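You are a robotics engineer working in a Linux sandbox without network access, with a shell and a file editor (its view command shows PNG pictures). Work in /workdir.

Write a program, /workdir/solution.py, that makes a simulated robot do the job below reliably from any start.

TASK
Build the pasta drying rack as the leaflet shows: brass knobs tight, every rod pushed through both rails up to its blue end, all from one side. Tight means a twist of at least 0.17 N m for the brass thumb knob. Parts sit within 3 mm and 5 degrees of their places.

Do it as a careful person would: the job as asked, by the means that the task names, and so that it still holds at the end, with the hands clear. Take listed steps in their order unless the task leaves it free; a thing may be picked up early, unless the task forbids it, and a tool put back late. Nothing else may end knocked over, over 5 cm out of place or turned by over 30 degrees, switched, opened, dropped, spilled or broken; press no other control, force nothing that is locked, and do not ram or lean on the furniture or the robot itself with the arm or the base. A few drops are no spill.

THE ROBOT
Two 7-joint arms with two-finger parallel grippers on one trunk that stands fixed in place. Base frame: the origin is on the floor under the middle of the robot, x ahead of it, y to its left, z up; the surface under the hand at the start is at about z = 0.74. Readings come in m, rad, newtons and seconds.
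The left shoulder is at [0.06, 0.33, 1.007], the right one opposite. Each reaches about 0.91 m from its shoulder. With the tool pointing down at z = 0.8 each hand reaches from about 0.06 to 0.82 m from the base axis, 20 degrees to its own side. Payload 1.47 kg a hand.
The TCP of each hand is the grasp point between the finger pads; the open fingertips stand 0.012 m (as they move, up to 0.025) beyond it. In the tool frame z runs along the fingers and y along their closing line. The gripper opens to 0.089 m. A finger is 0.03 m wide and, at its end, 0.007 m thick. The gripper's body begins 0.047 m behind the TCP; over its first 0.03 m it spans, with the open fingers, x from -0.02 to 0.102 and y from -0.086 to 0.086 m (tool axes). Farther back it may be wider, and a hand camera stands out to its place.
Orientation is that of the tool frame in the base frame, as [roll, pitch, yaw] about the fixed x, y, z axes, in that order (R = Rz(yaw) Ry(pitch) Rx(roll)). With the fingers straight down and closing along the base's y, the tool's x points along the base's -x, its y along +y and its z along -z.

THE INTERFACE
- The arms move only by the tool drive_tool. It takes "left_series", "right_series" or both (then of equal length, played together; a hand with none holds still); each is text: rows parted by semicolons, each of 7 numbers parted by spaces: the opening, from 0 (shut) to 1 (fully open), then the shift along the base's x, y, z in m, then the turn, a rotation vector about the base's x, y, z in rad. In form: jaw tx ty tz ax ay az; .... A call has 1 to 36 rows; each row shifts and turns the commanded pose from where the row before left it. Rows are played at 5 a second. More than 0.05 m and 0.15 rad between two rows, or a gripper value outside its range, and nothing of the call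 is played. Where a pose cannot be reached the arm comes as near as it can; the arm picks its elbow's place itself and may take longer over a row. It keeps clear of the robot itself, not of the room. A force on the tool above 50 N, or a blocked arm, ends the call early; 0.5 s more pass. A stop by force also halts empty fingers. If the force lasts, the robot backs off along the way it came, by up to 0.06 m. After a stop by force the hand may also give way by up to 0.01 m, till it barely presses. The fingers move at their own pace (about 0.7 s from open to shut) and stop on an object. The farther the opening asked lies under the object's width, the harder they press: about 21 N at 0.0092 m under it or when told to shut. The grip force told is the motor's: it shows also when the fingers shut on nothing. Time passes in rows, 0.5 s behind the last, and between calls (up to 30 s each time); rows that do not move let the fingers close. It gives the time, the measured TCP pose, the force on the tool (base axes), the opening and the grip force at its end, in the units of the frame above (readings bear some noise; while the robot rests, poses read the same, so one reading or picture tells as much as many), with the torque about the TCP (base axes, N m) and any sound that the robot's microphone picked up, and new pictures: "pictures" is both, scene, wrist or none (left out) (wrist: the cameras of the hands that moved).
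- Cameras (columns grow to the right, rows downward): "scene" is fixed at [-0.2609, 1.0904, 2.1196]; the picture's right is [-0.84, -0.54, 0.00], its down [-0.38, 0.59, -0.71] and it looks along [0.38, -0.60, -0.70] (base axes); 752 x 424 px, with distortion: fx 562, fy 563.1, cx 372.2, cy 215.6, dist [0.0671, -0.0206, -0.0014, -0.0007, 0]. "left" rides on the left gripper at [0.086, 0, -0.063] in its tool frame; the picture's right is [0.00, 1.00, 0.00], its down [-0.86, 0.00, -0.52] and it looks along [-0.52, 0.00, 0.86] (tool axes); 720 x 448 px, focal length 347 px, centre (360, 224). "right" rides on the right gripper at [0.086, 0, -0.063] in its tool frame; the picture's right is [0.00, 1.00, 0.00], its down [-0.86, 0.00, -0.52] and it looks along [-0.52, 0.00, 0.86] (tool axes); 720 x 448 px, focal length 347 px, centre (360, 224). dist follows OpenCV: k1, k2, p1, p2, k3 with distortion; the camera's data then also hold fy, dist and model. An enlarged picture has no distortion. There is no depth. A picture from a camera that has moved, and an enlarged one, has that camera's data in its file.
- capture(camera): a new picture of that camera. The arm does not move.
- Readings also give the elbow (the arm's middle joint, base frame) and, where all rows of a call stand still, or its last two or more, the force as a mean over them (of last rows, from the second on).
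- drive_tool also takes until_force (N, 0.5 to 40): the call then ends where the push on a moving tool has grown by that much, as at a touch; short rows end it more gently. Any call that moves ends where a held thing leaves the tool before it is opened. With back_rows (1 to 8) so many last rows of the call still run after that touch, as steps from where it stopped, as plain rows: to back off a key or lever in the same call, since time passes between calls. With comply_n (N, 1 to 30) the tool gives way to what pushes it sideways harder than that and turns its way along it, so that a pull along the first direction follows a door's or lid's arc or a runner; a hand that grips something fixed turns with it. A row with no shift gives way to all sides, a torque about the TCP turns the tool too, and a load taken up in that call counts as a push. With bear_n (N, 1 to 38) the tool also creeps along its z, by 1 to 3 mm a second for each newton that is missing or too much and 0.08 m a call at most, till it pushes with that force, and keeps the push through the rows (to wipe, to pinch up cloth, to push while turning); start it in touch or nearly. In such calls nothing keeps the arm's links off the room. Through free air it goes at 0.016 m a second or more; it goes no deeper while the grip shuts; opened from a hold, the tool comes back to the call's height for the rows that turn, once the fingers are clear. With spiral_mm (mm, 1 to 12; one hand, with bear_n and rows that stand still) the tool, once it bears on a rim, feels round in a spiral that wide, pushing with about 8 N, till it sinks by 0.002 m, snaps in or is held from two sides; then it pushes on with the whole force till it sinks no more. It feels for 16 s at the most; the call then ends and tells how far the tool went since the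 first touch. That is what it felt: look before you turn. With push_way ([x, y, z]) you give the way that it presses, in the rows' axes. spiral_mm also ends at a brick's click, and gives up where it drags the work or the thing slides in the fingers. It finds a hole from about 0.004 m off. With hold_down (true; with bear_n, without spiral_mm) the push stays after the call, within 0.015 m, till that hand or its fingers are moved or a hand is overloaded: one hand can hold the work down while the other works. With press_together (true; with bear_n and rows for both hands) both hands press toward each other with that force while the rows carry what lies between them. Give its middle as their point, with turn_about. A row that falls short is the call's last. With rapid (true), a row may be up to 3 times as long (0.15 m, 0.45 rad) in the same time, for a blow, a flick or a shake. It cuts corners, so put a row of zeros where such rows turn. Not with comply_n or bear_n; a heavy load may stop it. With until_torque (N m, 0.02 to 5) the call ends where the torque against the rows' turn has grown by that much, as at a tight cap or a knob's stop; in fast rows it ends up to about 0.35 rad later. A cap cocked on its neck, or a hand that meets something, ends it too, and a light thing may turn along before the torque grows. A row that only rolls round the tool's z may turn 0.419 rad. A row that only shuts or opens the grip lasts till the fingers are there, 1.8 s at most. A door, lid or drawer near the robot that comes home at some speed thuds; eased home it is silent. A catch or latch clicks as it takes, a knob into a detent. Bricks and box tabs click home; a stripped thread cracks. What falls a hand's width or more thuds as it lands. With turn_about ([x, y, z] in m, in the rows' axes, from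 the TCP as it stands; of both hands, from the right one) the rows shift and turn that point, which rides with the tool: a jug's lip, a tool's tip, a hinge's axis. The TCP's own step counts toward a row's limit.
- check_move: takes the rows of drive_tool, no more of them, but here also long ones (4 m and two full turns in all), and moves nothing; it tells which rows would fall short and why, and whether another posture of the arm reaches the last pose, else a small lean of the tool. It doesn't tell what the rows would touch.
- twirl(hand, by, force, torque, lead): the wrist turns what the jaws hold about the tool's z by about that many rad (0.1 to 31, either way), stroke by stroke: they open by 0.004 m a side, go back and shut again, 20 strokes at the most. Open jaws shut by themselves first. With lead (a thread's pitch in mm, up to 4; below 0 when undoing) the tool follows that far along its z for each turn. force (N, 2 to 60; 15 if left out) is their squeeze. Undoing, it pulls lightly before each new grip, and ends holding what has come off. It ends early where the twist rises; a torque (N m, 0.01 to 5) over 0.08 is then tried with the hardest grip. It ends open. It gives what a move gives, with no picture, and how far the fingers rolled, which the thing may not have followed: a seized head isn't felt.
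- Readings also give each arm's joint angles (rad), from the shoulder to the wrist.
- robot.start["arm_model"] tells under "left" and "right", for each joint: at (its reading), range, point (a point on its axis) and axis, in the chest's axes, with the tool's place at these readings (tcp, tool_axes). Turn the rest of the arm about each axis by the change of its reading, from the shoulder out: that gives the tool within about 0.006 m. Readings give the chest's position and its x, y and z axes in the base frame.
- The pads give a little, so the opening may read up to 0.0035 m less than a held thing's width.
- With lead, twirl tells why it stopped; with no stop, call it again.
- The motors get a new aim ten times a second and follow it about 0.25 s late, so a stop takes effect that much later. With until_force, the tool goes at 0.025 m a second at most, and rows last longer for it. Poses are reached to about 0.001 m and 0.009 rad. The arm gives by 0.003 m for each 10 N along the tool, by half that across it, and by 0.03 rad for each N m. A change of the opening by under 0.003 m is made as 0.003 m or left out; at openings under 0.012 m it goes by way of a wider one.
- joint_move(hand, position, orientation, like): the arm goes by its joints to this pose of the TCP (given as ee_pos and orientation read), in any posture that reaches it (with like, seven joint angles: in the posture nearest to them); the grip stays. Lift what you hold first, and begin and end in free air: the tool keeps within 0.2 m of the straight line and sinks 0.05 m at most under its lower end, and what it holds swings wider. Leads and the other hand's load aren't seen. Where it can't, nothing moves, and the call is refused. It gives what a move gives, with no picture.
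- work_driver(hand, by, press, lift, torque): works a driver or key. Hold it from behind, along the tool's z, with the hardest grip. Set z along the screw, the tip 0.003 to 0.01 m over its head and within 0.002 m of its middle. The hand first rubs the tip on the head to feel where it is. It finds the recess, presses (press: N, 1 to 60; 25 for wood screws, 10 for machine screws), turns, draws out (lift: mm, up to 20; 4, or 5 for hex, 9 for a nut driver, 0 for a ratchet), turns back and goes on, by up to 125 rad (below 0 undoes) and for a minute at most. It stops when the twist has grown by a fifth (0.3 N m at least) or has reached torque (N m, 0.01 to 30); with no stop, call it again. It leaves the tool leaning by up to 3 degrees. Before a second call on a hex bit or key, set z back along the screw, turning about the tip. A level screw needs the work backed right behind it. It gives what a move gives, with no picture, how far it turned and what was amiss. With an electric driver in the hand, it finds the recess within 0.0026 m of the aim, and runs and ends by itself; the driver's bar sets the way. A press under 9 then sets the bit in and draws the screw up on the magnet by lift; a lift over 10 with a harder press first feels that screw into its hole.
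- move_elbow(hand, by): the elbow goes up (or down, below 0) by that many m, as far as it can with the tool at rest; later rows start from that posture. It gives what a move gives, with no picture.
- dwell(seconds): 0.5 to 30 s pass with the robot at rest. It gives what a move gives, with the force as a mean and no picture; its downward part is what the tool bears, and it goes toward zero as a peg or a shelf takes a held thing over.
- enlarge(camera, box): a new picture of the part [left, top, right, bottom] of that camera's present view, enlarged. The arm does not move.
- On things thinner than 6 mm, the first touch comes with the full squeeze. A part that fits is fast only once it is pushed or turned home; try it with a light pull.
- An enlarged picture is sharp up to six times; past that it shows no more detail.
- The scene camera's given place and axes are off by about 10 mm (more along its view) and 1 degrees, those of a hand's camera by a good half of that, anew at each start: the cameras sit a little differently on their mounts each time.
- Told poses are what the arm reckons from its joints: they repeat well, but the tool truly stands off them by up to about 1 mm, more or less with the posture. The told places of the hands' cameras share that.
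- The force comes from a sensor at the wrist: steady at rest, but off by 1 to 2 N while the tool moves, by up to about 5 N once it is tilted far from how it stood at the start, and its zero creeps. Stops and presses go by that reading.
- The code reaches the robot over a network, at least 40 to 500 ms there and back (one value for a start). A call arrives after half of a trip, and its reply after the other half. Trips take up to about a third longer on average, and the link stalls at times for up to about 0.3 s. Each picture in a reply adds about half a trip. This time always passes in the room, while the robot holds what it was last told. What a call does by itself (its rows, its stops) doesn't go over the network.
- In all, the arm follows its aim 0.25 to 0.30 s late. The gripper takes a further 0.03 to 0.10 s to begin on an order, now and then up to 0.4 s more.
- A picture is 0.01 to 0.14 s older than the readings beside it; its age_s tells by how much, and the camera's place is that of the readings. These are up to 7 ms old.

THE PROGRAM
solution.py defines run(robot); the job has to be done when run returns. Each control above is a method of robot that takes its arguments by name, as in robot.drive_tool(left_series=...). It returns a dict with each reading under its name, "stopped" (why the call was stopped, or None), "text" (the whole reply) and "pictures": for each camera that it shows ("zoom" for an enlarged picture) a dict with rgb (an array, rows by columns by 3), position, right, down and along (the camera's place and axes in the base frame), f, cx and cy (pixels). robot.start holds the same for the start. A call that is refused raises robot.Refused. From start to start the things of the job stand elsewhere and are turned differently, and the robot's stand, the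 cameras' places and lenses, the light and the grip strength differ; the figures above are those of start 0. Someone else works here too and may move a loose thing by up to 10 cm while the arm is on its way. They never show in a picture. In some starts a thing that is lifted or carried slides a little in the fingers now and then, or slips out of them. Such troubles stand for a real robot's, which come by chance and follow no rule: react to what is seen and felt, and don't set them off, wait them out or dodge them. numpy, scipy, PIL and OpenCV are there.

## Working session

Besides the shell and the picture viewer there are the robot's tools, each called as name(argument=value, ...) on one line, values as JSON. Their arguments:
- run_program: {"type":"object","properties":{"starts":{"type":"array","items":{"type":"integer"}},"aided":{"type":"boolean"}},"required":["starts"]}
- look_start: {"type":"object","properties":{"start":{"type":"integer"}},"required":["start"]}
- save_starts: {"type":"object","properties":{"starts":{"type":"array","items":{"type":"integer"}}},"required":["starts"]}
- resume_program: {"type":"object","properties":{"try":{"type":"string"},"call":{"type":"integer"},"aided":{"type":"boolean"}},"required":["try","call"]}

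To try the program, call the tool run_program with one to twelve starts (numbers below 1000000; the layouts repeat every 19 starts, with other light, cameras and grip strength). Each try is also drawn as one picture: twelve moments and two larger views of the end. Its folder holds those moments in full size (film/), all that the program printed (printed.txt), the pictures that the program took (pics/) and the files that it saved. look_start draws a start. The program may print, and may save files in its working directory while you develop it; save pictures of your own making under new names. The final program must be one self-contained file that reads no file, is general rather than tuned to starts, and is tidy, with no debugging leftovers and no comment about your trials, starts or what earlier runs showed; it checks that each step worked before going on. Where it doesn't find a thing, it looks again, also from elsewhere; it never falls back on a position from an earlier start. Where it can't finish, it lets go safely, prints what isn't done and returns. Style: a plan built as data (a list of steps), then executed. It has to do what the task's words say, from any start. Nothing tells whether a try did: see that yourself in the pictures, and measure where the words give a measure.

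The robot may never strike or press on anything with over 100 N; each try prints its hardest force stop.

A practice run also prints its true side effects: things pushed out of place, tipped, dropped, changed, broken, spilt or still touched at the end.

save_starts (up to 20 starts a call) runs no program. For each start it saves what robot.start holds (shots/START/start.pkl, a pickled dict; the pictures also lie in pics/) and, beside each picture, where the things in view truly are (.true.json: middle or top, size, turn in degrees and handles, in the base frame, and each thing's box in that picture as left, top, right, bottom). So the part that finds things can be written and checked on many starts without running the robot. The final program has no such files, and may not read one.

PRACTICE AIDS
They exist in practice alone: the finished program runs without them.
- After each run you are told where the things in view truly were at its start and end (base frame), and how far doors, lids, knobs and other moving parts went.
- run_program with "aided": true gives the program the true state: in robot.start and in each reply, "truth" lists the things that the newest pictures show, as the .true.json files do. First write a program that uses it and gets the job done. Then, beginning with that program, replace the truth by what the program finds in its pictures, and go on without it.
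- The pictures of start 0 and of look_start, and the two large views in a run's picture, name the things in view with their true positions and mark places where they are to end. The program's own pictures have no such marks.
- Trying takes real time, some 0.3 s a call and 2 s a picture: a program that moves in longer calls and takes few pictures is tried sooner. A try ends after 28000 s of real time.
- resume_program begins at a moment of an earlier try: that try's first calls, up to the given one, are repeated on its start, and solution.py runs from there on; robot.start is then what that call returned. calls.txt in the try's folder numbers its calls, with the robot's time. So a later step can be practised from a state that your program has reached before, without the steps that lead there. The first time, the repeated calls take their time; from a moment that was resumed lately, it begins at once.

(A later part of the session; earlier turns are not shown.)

```bash
cd /workdir; ls; wc -l src/*.py; cat build.sh; cat src/a_geometry.py src/b_arm.py
```

```text
build.sh
dev
mont.py
pics
runs
shots
show.sh
solution.py
src
src_skel
start0
tab.py
   96 src/a_geometry.py
  195 src/b_arm.py
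   64 src/b_shapes.py
  158 src/c_parts.py
  272 src/d_eyes.py
  489 src/e_build.py
   96 src/z_dev.py
 1370 total
#!/bin/bash
# ./build.sh [final]
cd /workdir/src
cat a_geometry.py b_arm.py b_shapes.py c_parts.py d_eyes.py e_build.py > ../solution.py
[ "$1" = final ] || cat z_dev.py >> ../solution.py
wc -l ../solution.py
"""Builds the pasta drying rack: legs, rails, brass knobs and rods, in the leaflet's order.

All poses are 4 x 4 matrices in the robot's base frame, lengths are in metres and angles in degrees.
"""
from contextlib import suppress
from dataclasses import dataclass
from functools import cached_property, partial
from itertools import product

import cv2
import numpy as np
from scipy.spatial.transform import Rotation


# ---------------------------------------------------------------- poses

def frame(rotation, origin=(0, 0, 0)):
    pose = np.eye(4)
    pose[:3, :3], pose[:3, 3] = rotation, origin
    return pose


def shift(x=0.0, y=0.0, z=0.0):
    return frame(np.eye(3), (x, y, z))


def turn(x=0.0, y=0.0, z=0.0):
    return frame(cv2.Rodrigues(np.radians([x, y, z]))[0])


def nudge(six):
    """A small motion: a shift in millimetres and a rotation vector in degrees."""
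    return shift(*np.asarray(six[:3]) / 1000) @ turn(*six[3:6])


def inverse(pose):
    return frame(pose[:3, :3].T, -pose[:3, :3].T @ pose[:3, 3])


def place(pose, points):
    return np.asarray(points, float) @ pose[:3, :3].T + pose[:3, 3]


def origin(pose):
    return pose[:3, 3]


def heading(pose):
    return np.degrees(np.arctan2(pose[1, 0], pose[0, 0]))


def rotation_vector(pose):
    return Rotation.from_matrix(pose[:3, :3]).as_rotvec()


def distance(a, b):
    return np.linalg.norm(origin(a) - origin(b))


def angle(a, b):
    return np.degrees(np.linalg.norm(rotation_vector(inverse(a) @ b)))


def wrap(degrees):
    return (degrees + 180) % 360 - 180


def unit(vectors):
    return vectors / np.maximum(np.linalg.norm(vectors, axis=-1, keepdims=True), 1e-12)


def raised(pose, height):
    return shift(z=height - pose[2, 3]) @ pose


FINGERS_DOWN = turn(y=180)


def tool_pose(position, yaw, tilt=0.0):
    """Fingers down, the camera's side facing yaw + 180; a positive tilt swings the fingers toward that side."""
    return shift(*position) @ turn(z=yaw) @ turn(y=tilt) @ FINGERS_DOWN


def split_pose(pose):
    """A tool pose as position, lean from the vertical (a level rotation vector) and yaw."""
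    axis = np.cross((0, 0, -1), pose[:3, 2])
    lean = unit(axis) * np.degrees(np.arctan2(np.linalg.norm(axis), -pose[2, 2]))
    return origin(pose), lean, heading(turn(*-lean) @ pose @ FINGERS_DOWN)


class Mishap(Exception):
    """A step did not go as it should; the step is tried again."""


class Slip(Mishap):
    """A part has left the fingers."""

# ---------------------------------------------------------------- arms

FULL_OPENING = 0.0889
CAMERA_MOUNT = shift(0.086, 0, -0.063) @ turn(y=-31.2) @ turn(z=90)
FINGERTIP = 0.0235      # beyond the TCP, with the fingers nearly shut
TOUCH = 4.5             # N
WRIST_LENGTH, WRIST_OFFSET = 0.247, 0.076
EASY_STRETCH, GOOD_STRETCH, FULL_STRETCH = 0.60, 0.628, 0.643     # from the shoulder to the wrist
WORKING_POSTURE = [0.3, 0.0, 0.0, 1.8, 0.0, 1.5, 0.3]


class Arm:
    """One arm: keeps track of the commanded pose, turns poses into rows and takes pictures."""

    def __init__(self, robot, side):
        self.robot, self.side = robot, side
        self.sign = 1 if side == "left" else -1
        self.shoulder = np.array([0.06, 0.33 * self.sign, robot.start["chest position"][2]])
        self.rest = tool_pose((0.36, 0.42 * self.sign, 1.09), 180)
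        self.reply = robot.start
        self.mount = CAMERA_MOUNT
        self.table_chroma = None
        self.offsets = []
        self.first_view = self.view_from(robot.start["pictures"][side])
        self.aim = self.pose()
        self.opening = self.reading("finger_gap")
        self.load = None        # the thing in the fingers, in the tool frame

    def reading(self, name):
        return np.array(self.reply[f"{self.side}_{name}"])

    def pose(self):
        """The measured tool pose, freed of the readings' steady offset from the camera's data."""
        offset = np.median(self.offsets[-15:], axis=0)
        rotation = Rotation.from_rotvec(offset[3:]) * Rotation.from_euler("xyz", self.reading("orientation"))
        return frame(rotation.as_matrix(), self.reading("ee_pos") + offset[:3])

    def carried(self):
        return [Thing(self.load.part, self.pose() @ self.load.pose)] if self.load else []

    def view_from(self, picture):
        view = View(picture, self)
        told = frame(Rotation.from_euler("xyz", self.reading("orientation")).as_matrix())
        self.offsets.append(np.r_[origin(view.tool) - self.reading("ee_pos"),
                                  rotation_vector(view.tool @ inverse(told))])
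        return view

    # What the arm can reach.

    def bearing(self, position):
        x, y, _ = position - self.shoulder
        return np.degrees(np.arctan2(y, x))

    def facing(self, position, roll, tilt=0.0):
        return tool_pose(position, self.bearing(position) + 180 + roll, tilt)

    def roll(self, pose):
        """How far the last joint stands from the middle of its range."""
        position, _, yaw = split_pose(pose)
        return wrap(yaw - self.bearing(position) - 180)

    def wrist(self, pose):
        flange = place(pose, (0, 0, -WRIST_LENGTH))
        inward = self.shoulder - flange
        return flange + WRIST_OFFSET * unit(inward - (inward @ pose[:3, 2]) * pose[:3, 2])

    def stretch(self, pose):
        return np.linalg.norm(self.wrist(pose) - self.shoulder)

    def effort(self, pose):
        stretch, roll = self.stretch(pose), abs(self.roll(pose))
        if stretch > FULL_STRETCH or roll > 150:
            return np.inf
        return (max(0, stretch - EASY_STRETCH) / 0.022) ** 2 + 0.5 * (roll / 90) ** 4

    def within_reach(self, pose):
        """The pose, drawn toward the shoulder as far as is needed."""
        for _ in range(100):
            if self.stretch(pose) <= GOOD_STRETCH:
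                break
            pose = shift(*unit((self.shoulder - origin(pose)) * (1, 1, 0)) * 0.004) @ pose
        return pose

    def body(self, poses, opening):
        """The middles and radii of the spheres that stand for hand, load and wrist at each of these poses."""
        spheres = np.vstack([hand_spheres(opening), *([part_spheres(self.load)] if self.load else [])])
        points = [np.vstack([place(pose, spheres[:, :3]), self.wrist(pose)]) for pose in poses]
        return np.array(points), np.r_[spheres[:, 3], 0.06]

    # Moving.

    def between(self, start, goal, step=0.048):
        """Poses from start to goal, one a row, that keep the last joint within its range."""
        (p0, lean0, _), (p1, lean1, _) = split_pose(start), split_pose(goal)
        yaw0, yaw1 = (self.bearing(origin(end)) + 180 + self.roll(end) for end in (start, goal))
        swing = np.hypot(yaw1 - yaw0, np.linalg.norm(lean1 - lean0))
        count = int(max(np.linalg.norm(p1 - p0) / step, swing / 7.5)) + 1
        return [shift(*p0 + s * (p1 - p0)) @ turn(*lean0 + s * (lean1 - lean0))
                @ tool_pose((0, 0, 0), yaw0 + s * (yaw1 - yaw0)) for s in np.arange(1, count + 1) / count]

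    def take(self, reply, touch=False):
        """Takes in the reply to a move; tells whether an expected touch ended it."""
        self.reply = reply
        stopped = reply.get("stopped")
        if stopped or "out of reach" in reply["text"]:
            self.aim = self.pose()
        if self.load and self.reading("finger_gap") < 0.003 or "left the tool" in str(stopped):
            raise Slip("the part slipped out of the fingers")
        if "out of reach" in reply["text"]:
            raise Mishap(f"the {self.side} hand can't reach its aim")
        if stopped and not touch:
            raise Mishap(f"the {self.side} hand was stopped: {stopped}")
        return bool(stopped)

    def play(self, poses, openings=None, pictures="none", **options):
        """Plays one row for each pose; tells whether a touch ended the move."""
        openings = openings or [self.opening] * len(poses)
        for first in range(0, len(poses), 36):
            rows = []
            for pose, self.opening in zip(poses[first:first + 36], openings[first:]):
                step = np.round(origin(pose) - origin(self.aim), 4)
                twist = np.round(rotation_vector(pose @ inverse(self.aim)), 3)
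                self.aim = frame((turn(*np.degrees(twist)) @ self.aim)[:3, :3], origin(self.aim) + step)
                rows.append(" ".join(f"{v:.4f}" for v in (min(1, self.opening / FULL_OPENING), *step, *twist)))
            options[f"{self.side}_series"] = "; ".join(rows)
            reply = self.robot.drive_tool(pictures=pictures if first + 36 >= len(poses) else "none", **options)
            if self.take(reply, touch=len(options) > 1):
                return True
        return False

    def go(self, *route, step=0.048):
        poses, start = [], self.aim
        for goal in route:
            poses += self.between(start, goal, step) + [goal]
            start = goal
        self.play(poses[:-1])

    def feel(self, route, force):
        """Moves slowly along the route; tells whether it met that force on the way."""
        poses = [pose for ends in zip([self.aim] + route, route) for pose in self.between(*ends, step=0.025)]
        return self.play(poses, until_force=force)

    def push(self, pose, way, start, end):
        """Moves from start to end before the pose, slowly near both, till a touch; gives how far short it stays."""
        shorts = [short for i, short in enumerate(np.linspace(start, end, 2 + int((start - end) / 0.002)))
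                  if short > start - 0.011 or short < 0.005 or short == end or i % 10 == 0]
        self.feel([shift(*-short * way) @ pose for short in shorts], TOUCH)
        return (origin(pose) - origin(self.pose())) @ way

    def feel_for_hole(self):
        self.play([self.aim] * 2, bear_n=8, spiral_mm=4, push_way=[0, 0, -1])
        self.aim = self.pose()

    def back_off(self, length):
        self.go(self.within_reach(self.aim @ shift(z=-length)), step=0.025)

    def twirl(self, radians, torque):
        """Turns what lies between the fingers; tells whether it met that torque."""
        self.reply = self.robot.twirl(hand=self.side, by=radians, force=20, torque=torque, lead=THREAD_PITCH * 1000)
        self.aim, self.opening = self.pose(), self.reading("finger_gap")
        return "torque" in str(self.reply["stopped"])

    def set_fingers(self, opening):
        self.play([self.aim], [opening])

    def take_posture(self, pose):
        offset = np.median(self.offsets[-15:], axis=0)
        rotation = Rotation.from_rotvec(-offset[3:]) * Rotation.from_matrix(pose[:3, :3])
        reply = self.robot.joint_move(hand=self.side, position=list(origin(pose) - offset[:3]),
                                      orientation=list(rotation.as_euler("xyz")), like=WORKING_POSTURE)
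        self.aim = pose
        self.take(reply)

    # Looking.

    def look(self):
        self.play([self.aim] * 2, pictures="wrist")
        return self.view_from(self.reply["pictures"][self.side])

    def zoom(self, view, points, margin=12):
        """An enlarged picture of the part of the present view that shows these points."""
        pixels = view.project(points)
        half = np.maximum(np.ptp(pixels, axis=0) / 2 + margin, 40)
        middle = (pixels.min(axis=0) + pixels.max(axis=0)) / 2
        low, high = np.clip(middle - half, 0, view.size - 60), np.clip(middle + half, 60, view.size)
        reply = self.robot.enlarge(camera=self.side, box=[int(v) for v in (*low, *high)])
        return View(reply["pictures"]["zoom"], self)

    def viewpoint(self, target, reach, attitude, row=170):
        """The tool pose, turned like attitude, that shows the target from that far in that row of the picture."""
        rotation = frame(attitude[:3, :3])
        seen_at = place(rotation @ self.mount, unit(np.array([0, row - 224, 347.0])) * reach)
        return self.within_reach(shift(*np.asarray(target) - seen_at) @ rotation)
```

```bash
cd /workdir; cat src/b_shapes.py src/c_parts.py
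```

```text
# ---------------------------------------------------------------- shapes

class Solid:
    """A box or, with more sides, a cylinder about the given axis that fills that box."""

    def __init__(self, middle, size, axis=2, sides=4):
        self.middle, self.half, self.sharp = np.array(middle, float), np.array(size) / 2, sides == 4
        self.along, first, second = np.roll(np.eye(3), -axis, axis=0)
        angles = np.arange(sides) * 2 * np.pi / sides
        self.normals = np.outer(np.cos(angles), first) + np.outer(np.sin(angles), second)
        self.slabs = np.vstack([self.along, self.normals[:sides // 2]])

    def edges(self):
        """Points along the edges: position, direction, the normals of the two faces, and whether the edge is sharp."""
        end, lines = self.along * self.half, []
        pairs = self.normals + np.roll(self.normals, 1, axis=0)
        corners = self.half * (pairs if self.sharp else unit(pairs))
        for i, normal in enumerate(self.normals):
            corner, following = corners[i], corners[(i + 1) % len(corners)]
            lines += [(corner - end, corner + end, self.normals[i - 1], normal)]
            lines += [(corner + s * end, following + s * end, s * self.along, normal) for s in (-1, 1)]
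        rows = []
        for a, b, one, other in lines:
            count = 1 + int(min(np.linalg.norm(b - a) / 0.0035, 6 + np.linalg.norm(b - a) / 0.008))
            rows += [(*self.middle + a + (b - a) * (i + 1) / (count + 1), *unit(b - a), *one, *other, self.sharp)
                     for i in range(count)]
        return np.array(rows)

    def blocks(self, eye, points, margin):
        """Which sight lines from the eye to the points pass through it, grown by the margin."""
        half = np.linalg.norm(self.slabs * self.half, axis=1) + margin
        start, way = self.slabs @ (eye - self.middle), (points - eye) @ self.slabs.T + 1e-9
        low, high = (-half - start) / way, (half - start) / way
        enters, leaves = np.minimum(low, high).max(axis=-1), np.maximum(low, high).min(axis=-1)
        return (enters < np.minimum(leaves, 1)) & (leaves > 0)

    def gap(self, points):
        return np.linalg.norm(np.maximum(np.abs(points - self.middle) - self.half, 0), axis=-1)


def cylinder(start, end, diameter, axis=2):
    along = np.eye(3)[axis]
    size = along * (end - start) + (1 - along) * diameter
    return Solid(along * (start + end) / 2, size, axis, sides=24 if diameter > 0.008 else 12)


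def ring(middle, normal, diameter, count=10):
    """A circle on a face, in the form of Solid.edges."""
    angles = np.arange(count) * 2 * np.pi / count
    outward = np.outer(np.cos(angles), np.roll(normal, 1)) + np.outer(np.sin(angles), np.roll(normal, 2))
    return np.array([(*middle + way * diameter / 2, *np.cross(normal, way), *normal, *normal, True) for way in outward])


def stripe(start, end, normal, count=4):
    """A straight edge on a face, in the form of Solid.edges."""
    points = np.linspace(start, end, count + 2)[1:-1]
    return np.array([(*point, *unit(np.subtract(end, start)), *normal, *normal, True) for point in points])


def square(middle, side):
    corners = middle + side / 2 * np.array([(1, 1, 0), (1, -1, 0), (-1, -1, 0), (-1, 1, 0)])
    return np.vstack([stripe(corners[i - 1], corners[i], (0, 0, 1)) for i in range(4)])

# ---------------------------------------------------------------- the parts

def fingertip_drop(tilt):
    """How far the lowest corner of the nearly shut fingers lies under the TCP."""
    return 0.015 * abs(np.sin(np.radians(tilt))) + FINGERTIP * np.cos(np.radians(tilt))


def knob_grasp(tilt):
    """A tilted hand holds the knob near the low corner of its fingertips, which must stay off the table."""
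    offset = min(0.008, 0.0004 * tilt)
    height = -0.011 + (0.015 - offset) * np.sin(np.radians(tilt))
    return tool_pose((0, 0, height), 0, tilt) @ shift(x=offset, z=-FINGERTIP)


# Colours as lowest hue, highest hue and least saturation.
GREEN, PALE_WOOD, RED_WOOD, BRASS, BLUE = (-170, -108, 0.1), (-100, -46, 0.16), (-46, -5, 0.2), (-105, -68, 0.36), (70, 170, 0.3)


@dataclass
class Grasp:
    pose: np.ndarray            # of the tool, in the part's frame
    width: float
    cost: float


@dataclass(eq=False, repr=False)
class Part:
    name: str
    solids: list
    marks: list = ()
    count: int = 1
    rests: list = ()            # (patches seen from above: colour, height, x, length, width; poses that look so)
    grasps: list = ()
    turns: list = ()            # turns under which it looks the same
    standoff: float = 0.04      # from where the hand looks at it to where it grips
    slide: tuple = ()           # how it may shift in the fingers: level and down in mm, and its pitch
    tip: tuple = (0, 0, 0)      # the end that goes ahead
    tail: tuple = (0, 0, 0)     # where it is pressed home
    way: tuple = (0, 0, -1)     # in which it goes home
    hover: tuple = ()           # from its seat to where it is lined up
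    entry: float = 0.0          # from the first touch to its seat
    pause: float = -0.005       # how far before its seat the first push ends
    play: float = 0.002         # how far off the line it still finds its way in
    slack: float = 0.005        # how far short of its seat it may seem when it is home

    @cached_property
    def edges(self):
        return np.vstack([solid.edges() for solid in self.solids] + list(self.marks))


TABLE_TOP, BASE_TOP = 0.74, 0.768
SOCKET_X, SOCKET_Y, ROD_PITCH = 0.128, 0.085, 0.032
CORNERS = [(1, -1), (1, 1), (-1, -1), (-1, 1)]
THREAD_LENGTH, THREAD_PITCH = 0.0058, 0.001     # what is left to screw once a knob sits on its stud

BASE = Part("base", [Solid((0, 0, -0.014), (0.30, 0.22, 0.028))],
            marks=[square((x * SOCKET_X, y * SOCKET_Y, 0), 0.0145) for x, y in CORNERS],
            rests=[([(PALE_WOOD, 0.028, 0, 0.30, 0.22)], [shift(z=0.028)])])
STAND = Part("leg stand", [Solid((0, 0, 0.012), (0.24, 0.028, 0.024))])
LEG = Part(
    "leg", [Solid((0, 0, -0.0625), (0.0177, 0.0177, 0.125)), Solid((0, 0, -0.134), (0.014, 0.014, 0.018)),
            cylinder(0, 0.036, 0.0058)], count=4, marks=[ring((0, 0, 0.037), (0, 0, 1), 0.0043)],
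    rests=[([(PALE_WOOD, z, 0, 0.018, 0.018) for z in (0.05, 0.095, 0.14)], [shift(z=0.149)]),
           ([(PALE_WOOD, 0.014, 0, 0.14, 0.018)], [turn(z=a) @ shift(0.07, 0, 0.009) @ turn(y=90) for a in (0, 180)])],
    grasps=[Grasp(tool_pose((0, 0, -0.005), 0, tilt), 0.018, tilt / 15) for tilt in range(0, 50, 10)],
    turns=[turn(z=a) for a in range(0, 360, 90)], standoff=0.075, slide=(1, 10, 2),
    tip=(0, 0, -0.135), tail=(0, 0, 0.037), hover=(0, 0, 0.058), entry=0.018)
RAIL = Part(
    "rail", [Solid((0, 0, 0), (0.286, 0.01785, 0.026))], count=2,
    marks=[ring((x, 0, s * 0.013), (0, 0, s), 0.0084) for x in (-0.128, 0.128) for s in (-1, 1)]
    + [ring((i * 0.032, s * 0.009, 0), (0, s, 0), 0.012) for i in range(-3, 4) for s in (-1, 1)],
    rests=[([(RED_WOOD, 0.026, 0, 0.286, 0.018)], [shift(z=0.013)]),
           ([(RED_WOOD, 0.018, 0, 0.286, 0.026)], [shift(z=0.009) @ turn(x=90)])],
    grasps=[Grasp(tool_pose((x, 0, fingertip_drop(tilt) - 0.009), 0, tilt), 0.018, tilt / 15 + abs(x) / 0.02)
            for x in (0, -0.015, 0.015, -0.03, 0.03) for tilt in (0, 10, 20, 30)],
    turns=[turn(z=a) for a in (0, 180)], standoff=0.05, slide=(0.1, 5, 3),
    tip=(-0.128, 0, 0), tail=(0, 0, 0.013), hover=(0, 0, 0.067), entry=0.037, play=0.0025)
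KNOB = Part(
    "knob", [cylinder(-0.0098, -0.0008, 0.024), cylinder(-0.014, -0.0098, 0.012)], count=4,
    marks=[ring((0, 0, 0), (0, 0, 1), 0.0226, 24), ring((0, 0, 0), (0, 0, 1), 0.008)],
    rests=[([(BRASS, 0.012, 0, 0.022, 0.022)], [shift(z=0.014)])],
    grasps=[Grasp(knob_grasp(tilt), 0.024, tilt / 10) for tilt in range(0, 50, 10)],
    turns=[turn(z=a) for a in range(0, 360, 15)], slide=(0.7, 4, 4),
    tip=(0, 0, -0.01), hover=(0.016, 0, 0.028), entry=0.0055, play=0.0013, slack=0.0026)
ROD = Part(
    "rod", [cylinder(0, 0.206, 0.0102, axis=0), cylinder(-0.0127, 0, 0.0162, axis=0),
            cylinder(0.206, 0.212, 0.007, axis=0)], count=7, marks=[ring((-0.016, 0, 0), (-1, 0, 0), 0.0112, 16)],
    rests=[([(BLUE, z, -0.0085, 0.017, 0.016), (PALE_WOOD, z, 0.106, 0.212, 0.01)], [shift(z=z) @ turn(y=dip)])
           for z, dip in ((0.019, 0), (0.008, 0.8))],
    grasps=[Grasp(tool_pose((-0.0085, 0, height), 0, -25), 0.016, cost) for height, cost in ((0.019, 0), (0.0213, 3))],
    turns=[turn(x=a) for a in (-15, 0, 15)], standoff=0.05, slide=(1, 3, 3),
    tip=(0.2, 0, 0), tail=(-0.016, 0, 0), way=(1, 0, 0), hover=(-0.232, 0.016, 0.005), entry=0.212, pause=0.058,
    play=0.0025, slack=0.008)


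def seat(part, slot):
    """Where a part belongs, in the frame of the base's top."""
    if part is RAIL:
        return shift(0, slot * SOCKET_Y, 0.138)
    if part is ROD:
        return shift(slot * ROD_PITCH, -SOCKET_Y - 0.009, 0.138) @ turn(z=90)
    return shift(slot[0] * SOCKET_X, slot[1] * SOCKET_Y, 0.125 if part is LEG else 0.165)


@dataclass(eq=False)
class Thing:
    part: Part
    pose: np.ndarray

    def middle(self):
        return place(self.pose, self.part.solids[0].middle)


def shortfall(thing, goal):
    """How far a thing still has to go along its way home."""
    return -place(inverse(goal), origin(thing.pose)) @ thing.part.way


def leg_stand(legs):
    """The stand, once a row of upright legs shows where it is."""
    row = np.array(sorted(tuple(origin(leg.pose)) for leg in legs if leg.pose[2, 2] > 0.9))
    if len(row) < LEG.count:
        return []
    x, y, _ = row[-1] - row[0]
    return [Thing(STAND, shift(*row.mean(axis=0)[:2], TABLE_TOP) @ turn(z=np.degrees(np.arctan2(y, x))))]


def hand_spheres(opening):
    """The gripper, its camera and the wrist as spheres (x, y, z, radius) in the tool frame."""
    half = opening / 2
    spheres = [(0, 0, z, 0.048) for z in (-0.115, -0.16, -0.21, -0.26)] + [(0, 0, -0.067, 0.02)]
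    for s in (-1, 1):
        spheres += [(x, s * (half + 0.0035), 0.0195, 0.004) for x in (-0.011, -0.004, 0.004, 0.011)]
        spheres += [(x, s * (half + 0.006), z, 0.006) for x in (-0.009, 0, 0.009) for z in (0.008, -0.003, -0.014)]
        spheres += [(0, s * (half + 0.016), -0.034, 0.015), (0, s * 0.03, -0.067, 0.02), (0, s * 0.06, -0.067, 0.02)]
        spheres += [(x, s * 0.015, -0.065, 0.018) for x in (0.045, 0.085)]
    return np.array(spheres)


def part_spheres(thing):
    spheres = []
    for solid in thing.part.solids:
        half = solid.half
        line = np.outer(np.linspace(-1, 1, 2 + int(half.max() / 0.0075)), (half == half.max()) * (half - half.min()))
        spheres += [(*point, half.min()) for point in place(thing.pose, solid.middle + line)]
    return np.array(spheres)


def clearance(points, radii, things):
    """The least distance of each set of spheres from these things."""
    least = np.full(points.shape[:-2], np.inf)
    for thing in things:
        local = place(inverse(thing.pose), points)
        for solid in thing.part.solids:
            least = np.minimum(least, (solid.gap(local) - radii).min(axis=-1))
    return least
```

```bash
cd /workdir; cat src/d_eyes.py
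```

```text
# ---------------------------------------------------------------- seeing

def fingers(opening):
    """The two fingers at that opening, in the tool frame."""
    tip = np.interp(opening, (0.03, 0.06, 0.089), (FINGERTIP, 0.0205, 0.012))
    return Part("fingers", [Solid((0, s * (opening + thick) / 2, tip - start - 0.04), (0.03, thick, 0.08))
                            for s in (-1, 1) for start, thick in ((0, 0.007), (0.02, 0.014), (0.045, 0.03))])


# The outline of the wide open fingers, as a hand's camera sees it.
PADS = Part("pads", [], marks=[
    stripe(np.multiply(start, (1, side, 1)), np.multiply(end, (1, side, 1)), (0.6, 0, -0.8), 6)
    for side in (-1, 1) for start, end in [((-0.012, 0.0445, 0.0106), (0.012, 0.0445, 0.0106)),
                                           ((-0.0146, 0.0445, -0.016), (-0.0146, 0.0445, 0.008)),
                                           ((0.015, 0.0465, 0.0104), (0.015, 0.0525, 0.0104)),
                                           ((0.015, 0.0519, -0.003), (0.015, 0.0519, 0.011))]])


class View:
    """A picture of a hand's camera, with the tool pose at which it was taken."""

    def __init__(self, picture, arm):
        self.arm, self.focus = arm, picture["f"]
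        self.image = cv2.GaussianBlur(picture["rgb"].astype(np.float32), (0, 0), 0.7)
        self.size = np.array(self.image.shape[1::-1])
        self.centre = np.array([picture["cx"], picture["cy"]]) - 0.5
        axes = Rotation.from_matrix(np.array([picture[k] for k in ("right", "down", "along")]).T).as_matrix()
        self.tool = frame(axes, picture["position"]) @ inverse(CAMERA_MOUNT)
        self.fingers = Thing(fingers(arm.reading("finger_gap")), self.tool)

    @property
    def camera(self):
        return self.tool @ self.arm.mount

    @cached_property
    def tint(self):
        """Hue and saturation of each pixel, balanced by the table's green."""
        red, green, blue = np.log(self.image + 6).transpose(2, 0, 1)
        chroma = np.dstack([red - green, blue - green])
        if self.arm.table_chroma is None:
            self.arm.table_chroma = np.median(chroma[(chroma < (-0.06, -0.04)).all(axis=-1) & (green > 4)], axis=0)
        x, y = (chroma - self.arm.table_chroma - 0.17).transpose(2, 0, 1)
        return np.degrees(np.arctan2(y, x)), np.hypot(x, y) * (red + blue > 6)

    def mask(self, colour):
        (hue, saturation), (lowest, highest, palest) = self.tint, colour
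        return ((hue > lowest) & (hue < highest) & (saturation > palest)).astype(np.float32)

    def project(self, points):
        local = place(inverse(self.camera), points)
        return local[..., :2] / np.maximum(local[..., 2:], 1e-3) * self.focus + self.centre

    def rays(self, pixels):
        """The sight lines through these pixels, in the camera's frame."""
        return np.concatenate([(pixels - self.centre) / self.focus, np.ones_like(pixels[..., :1])], axis=-1)

    def hides(self, thing, points, margin):
        local = inverse(thing.pose)
        eye, points = place(local, origin(self.camera)), place(local, points)
        return np.any([solid.blocks(eye, points, margin) for solid in thing.part.solids], axis=0)

    def shows(self, points, others):
        pixels = self.project(points)
        shown = ((pixels > 3) & (pixels < self.size - 4)).all(axis=-1)
        for thing in others:
            shown[shown] = ~self.hides(thing, points[shown], 0.0015)
        return shown

    def edges_of(self, thing, others):
        """Points and directions of those edges of the thing that should stand out in this picture."""
        edges = thing.part.edges
        sight = unit(place(inverse(thing.pose), origin(self.camera)) - edges[:, :3])
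        facing = np.sort([(sight * edges[:, i:i + 3]).sum(axis=1) for i in (6, 9)], axis=0)
        edges = edges[(facing[1] > 0) & (facing[0] <= 0) | (facing[0] > 0.2) & (edges[:, 12] > 0)]
        points = place(thing.pose, edges[:, :3])
        shown = self.shows(points, others + [self.fingers] * (thing.part is not PADS))
        shown &= ~self.hides(thing, points, -0.0003) & (points[:, 2] > TABLE_TOP + 0.004)
        return np.hstack([points, edges[:, 3:6] @ thing.pose[:3, :3].T])[shown]


def sample(image, pixels):
    return cv2.remap(image, pixels.astype(np.float32), None, cv2.INTER_LINEAR, borderMode=cv2.BORDER_REPLICATE)


class Outline:
    """The edges that some things should show in a view."""

    def __init__(self, view, things, others):
        edges = np.vstack([view.edges_of(thing, [t for t in (*things, *others) if t is not thing]) for thing in things])
        self.view, self.points, self.pixels = view, edges[:, :3], view.project(edges[:, :3])
        self.along = unit(view.project(self.points + 1e-4 * edges[:, 3:]) - self.pixels)
        self.across = self.along[:, ::-1] * (1, -1)
        self.scale = view.focus / np.linalg.norm(self.points - origin(view.camera), axis=1)

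    def contrast(self, pixels, width):
        """The change of colour across the edges, were they at these pixels (one row of pixels for each case)."""
        apart = np.maximum(width * self.scale, 1)[:, None]
        change = sum(s * sample(self.view.image, pixels + apart * (s * self.across + t * self.along))
                     for s, t in product((-1, 1), (-0.6, 0.6)))
        return np.linalg.norm(change, axis=-1) / 2

    def merits(self, motions, width):
        """How well the edges would lie after each of these motions."""
        points = self.points @ motions[:, :3, :3].transpose(0, 2, 1) + motions[:, None, :3, 3]
        return np.tanh(self.contrast(self.view.project(points), width) / 15).sum(axis=1)

    def seek(self, reach):
        """Finds each edge within reach: the plane through the camera in which it is seen, and how clear it is."""
        span, steps = np.maximum(reach * self.scale, 2), np.linspace(-1, 1, 25)
        contrast = self.contrast(self.pixels + np.outer(steps, span)[..., None] * self.across, reach / 12)
        peaks = (contrast[1:-1] >= contrast[:-2]) & (contrast[1:-1] > contrast[2:])
        best = np.argmax(peaks * np.sqrt(contrast[1:-1]) * np.exp(-0.7 * steps[1:-1, None] ** 2), axis=0)
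        before, top, after = np.take_along_axis(contrast, best + np.arange(3)[:, None], axis=0)
        offset = steps[best + 1] + np.clip((after - before) / (2 * top - before - after + 1e-6), -1, 1) / 24
        found = self.pixels + (span * offset)[:, None] * self.across
        planes = unit(np.cross(self.view.rays(found), self.view.rays(found + self.along)))
        return planes, np.tanh(np.maximum(top - 3, 0) / 12) * peaks.any(axis=0)


def outlines(views, things, others):
    return [outline for outline in (Outline(view, things, others) for view in views) if len(outline.points)]


def refine(sights, others, guess, spread, reaches):
    """Improves the guess until the edges of moved things lie on those seen; gives the share that were found.

    Each sight is a view, some things in it, and their motion as a function of the guess.
    """
    def misses(guess):
        return np.concatenate([(place(to_camera @ motion(guess), points) * plane).sum(axis=1)
                               for motion, to_camera, points, plane in seen])

    for reach in reaches:
        seen, clearness = [], []
        for view, things, motion in sights:
            now = motion(guess)
            for line in outlines([view], [Thing(thing.part, now @ thing.pose) for thing in things], others):
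                planes, clear = line.seek(reach)
                seen.append((motion, inverse(view.camera), place(inverse(now), line.points), planes))
                clearness = np.r_[clearness, clear]
        if len(clearness) < 12:
            return 0.0, guess
        for _ in range(4):
            miss = misses(guess)
            slopes = np.array([misses(guess + 0.01 * step) - miss for step in np.eye(len(guess))]).T / 0.01
            weights = clearness / (1 + (miss / (0.2 * reach)) ** 2) / (0.25 * reach) ** 2
            guess = guess - np.linalg.solve(slopes.T @ (slopes * weights[:, None]) + np.diag(np.power(spread, -2.0)),
                                            slopes.T @ (miss * weights) + guess / np.square(spread))
    return np.mean(clearness * np.exp(-(misses(guess) / 0.0008) ** 2)), guess


SCATTER = np.random.default_rng(0).normal(size=(3000, 6)) * np.linspace(0, 1.6, 3000)[:, None]


def fit(things, views, others, spread, pivot=None):
    """The motion that lays the things' edges best on those in the views, and the share of the edges found.

    It is sought among nudges of the given spread in the pivot's frame, by a scatter that narrows round by round.
    """
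    pivot = shift(*origin(things[0].pose)) if pivot is None else pivot
    lines, guesses = outlines(views, things, others), np.zeros(6)
    for size, width in ((1, 0.001), (0.3, 0.0007), (0.1, 0.0004)):
        guesses = np.resize(guesses, SCATTER.shape) + SCATTER * spread * size
        nudges = np.tile(np.eye(4), (len(guesses), 1, 1))
        nudges[:, :3, :3] = Rotation.from_rotvec(guesses[:, 3:], degrees=True).as_matrix()
        nudges[:, :3, 3] = guesses[:, :3] / 1000
        merits = sum(line.merits(pivot @ nudges @ inverse(pivot), width) for line in lines)
        guesses = guesses[np.argsort(0.3 * ((guesses / spread) ** 2).sum(axis=1) - merits)[:60]]
    sights = [(view, things, lambda six: pivot @ nudge(six) @ inverse(pivot)) for view in views]
    results = [refine(sights, others, guess, spread, (0.002, 0.0014, 0.001)) for guess in (np.zeros(6), guesses[0])]
    share, guess = max(results, key=lambda result: result[0])
    return pivot @ nudge(guess) @ inverse(pivot), share


TOOL_ERROR = (0.5, 0.5, 0.5, 0.07, 0.07, 0.07)      # of a told pose, in mm and degrees
FOUND = 0.55        # the share of its edges by which a thing counts as seen


def locate(things, views, others, spread, pivot=None):
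    """Moves the things, as one, to where the views show them; tells whether they do show them."""
    motion, share = fit(things, views, others, spread, pivot)
    for thing in things if share > FOUND else ():
        thing.pose = motion @ thing.pose
    return share > FOUND


def calibrate(arm, base, views):
    """Corrects the mount of the arm's camera, and the base's pose, by the base and the open fingers in these views.

    The guess holds a nudge of the mount, one of the base, and one for the error of each view's tool pose.
    """
    def remounted(view, guess):
        return view.camera @ inverse(view.tool @ CAMERA_MOUNT @ nudge(guess))

    def moved(view, index, guess):
        misplaced = view.tool @ nudge(guess[12 + 6 * index:]) @ inverse(view.tool)
        return remounted(view, guess) @ misplaced @ base.pose @ nudge(guess[6:]) @ inverse(base.pose)

    spread = np.r_[10, 10, 10, 1, 1, 1, 20, 20, 0.5, 0.1, 0.1, 20, np.tile(TOOL_ERROR, len(views))]
    sights = [(view, [base], partial(moved, view, index)) for index, view in enumerate(views)]
    pads = [(view, [Thing(PADS, view.tool)], partial(remounted, view)) for view in views]
    guess = np.zeros(len(spread))
    for more, reaches in (([], (0.04, 0.03, 0.02, 0.014, 0.008, 0.004, 0.002)), (pads, (0.003, 0.002, 0.0015, 0.001))):
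        share, guess = refine(sights + more, [], guess, spread, reaches)
        arm.mount = CAMERA_MOUNT @ nudge(guess)
    base.pose = base.pose @ nudge(guess[6:])
    return share


CELL = 0.003
GRID = np.stack(np.meshgrid(np.arange(0.2, 1.0, CELL), np.arange(-0.7, 0.8, CELL), 0.0), axis=-1)[:, :, 0]
RESTING = (4, 4, 0.1, 0.3, 0.3, 2)      # how far a thing on a surface may be from where it was taken to be


def overhead(views, colour, height, level, others):
    """A map of a level plane: the share of the views that show the colour there, leaving out known things."""
    points, coloured, seen = GRID + (0, 0, level + height), 0, 0.2
    for view in views:
        eye = origin(view.camera)
        shown = view.shows(eye + (points - eye) * (eye[2] - level - 0.01) / (eye[2] - level - height),
                           [view.fingers, *others])
        coloured, seen = coloured + shown * sample(view.mask(colour), view.project(points)), seen + shown
    return np.float32(coloured / seen)


def stands_out(image, yaw, x, length, width):
    """How far a turned rectangle, x ahead of each cell of a map, exceeds its surroundings."""
    radius = int((abs(x) + np.hypot(length, width) / 2 + 0.012) / CELL)
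    steps = np.arange(-radius, radius + 1) * CELL
    beyond = np.abs(np.dstack(np.meshgrid(steps, steps)) @ turn(z=yaw)[:2, :2] - (x, 0)) - (length / 2, width / 2)
    inside, wider = (np.clip((more - beyond) / CELL + 0.5, 0, 1).prod(axis=-1) for more in (0, 0.008))
    kernel = inside / inside.sum() - 0.7 * (wider - inside) / (wider - inside).sum()
    return cv2.filter2D(image, -1, np.float32(kernel), borderType=cv2.BORDER_CONSTANT)


def spots(patches, views, others, level, count):
    """The places on a surface where these coloured patches stand out best, with their scores."""
    maps = [overhead(views, colour, height, level, others) for colour, height, *_ in patches]
    oblong = any(length > width for *_, length, width in patches)
    best, best_yaw = np.zeros((2, *GRID.shape[:2]))
    for yaw in np.arange(-90, 270 if len(patches) > 1 else 90, 2.5) if oblong else [0]:
        score = np.min([stands_out(image, yaw, *patch[2:]) for image, patch in zip(maps, patches)], axis=0)
        best_yaw[score > best], best = yaw, np.maximum(best, score)
    peaks = np.argwhere((best > 0.25) & (best == cv2.dilate(best, np.ones((9, 9)))))
    peaks = sorted(map(tuple, peaks), key=lambda cell: -best[cell])[:count]
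    return [(best[cell], shift(*GRID[cell][:2], level) @ turn(z=best_yaw[cell])) for cell in peaks]


def overlaps(thing, others):
    spheres = part_spheres(thing)
    spheres = spheres[spheres[:, 3] == thing.part.solids[0].half.min()]
    return clearance(spheres[:, :3], spheres[:, 3], others) < -0.004


def find(part, views, others, count, level=TABLE_TOP):
    """Up to count things of that kind at rest on a surface: spotted by colour, confirmed by their edges."""
    rated = []
    for rank, (patches, poses) in enumerate(part.rests if count else ()):
        for (score, spot), pose in product(spots(patches, views, others, level, count + 3), poses):
            thing = Thing(part, spot @ pose)
            lines = outlines(views, [thing], others)
            if lines and not overlaps(thing, others):
                lines = sorted(lines, key=lambda line: -line.scale.sum())[:2]
                motions, shares = zip(*(fit([thing], [line.view], others, RESTING) for line in lines))
                rated.append((score + np.mean(shares) - 0.1 * rank, Thing(part, motions[np.argmax(shares)] @ thing.pose)))
    found = []
    for rating, thing in sorted(rated, key=lambda pair: -pair[0]):
        if rating > 0.85 and not overlaps(thing, found):
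            found.append(thing)
    return found[:count]
```

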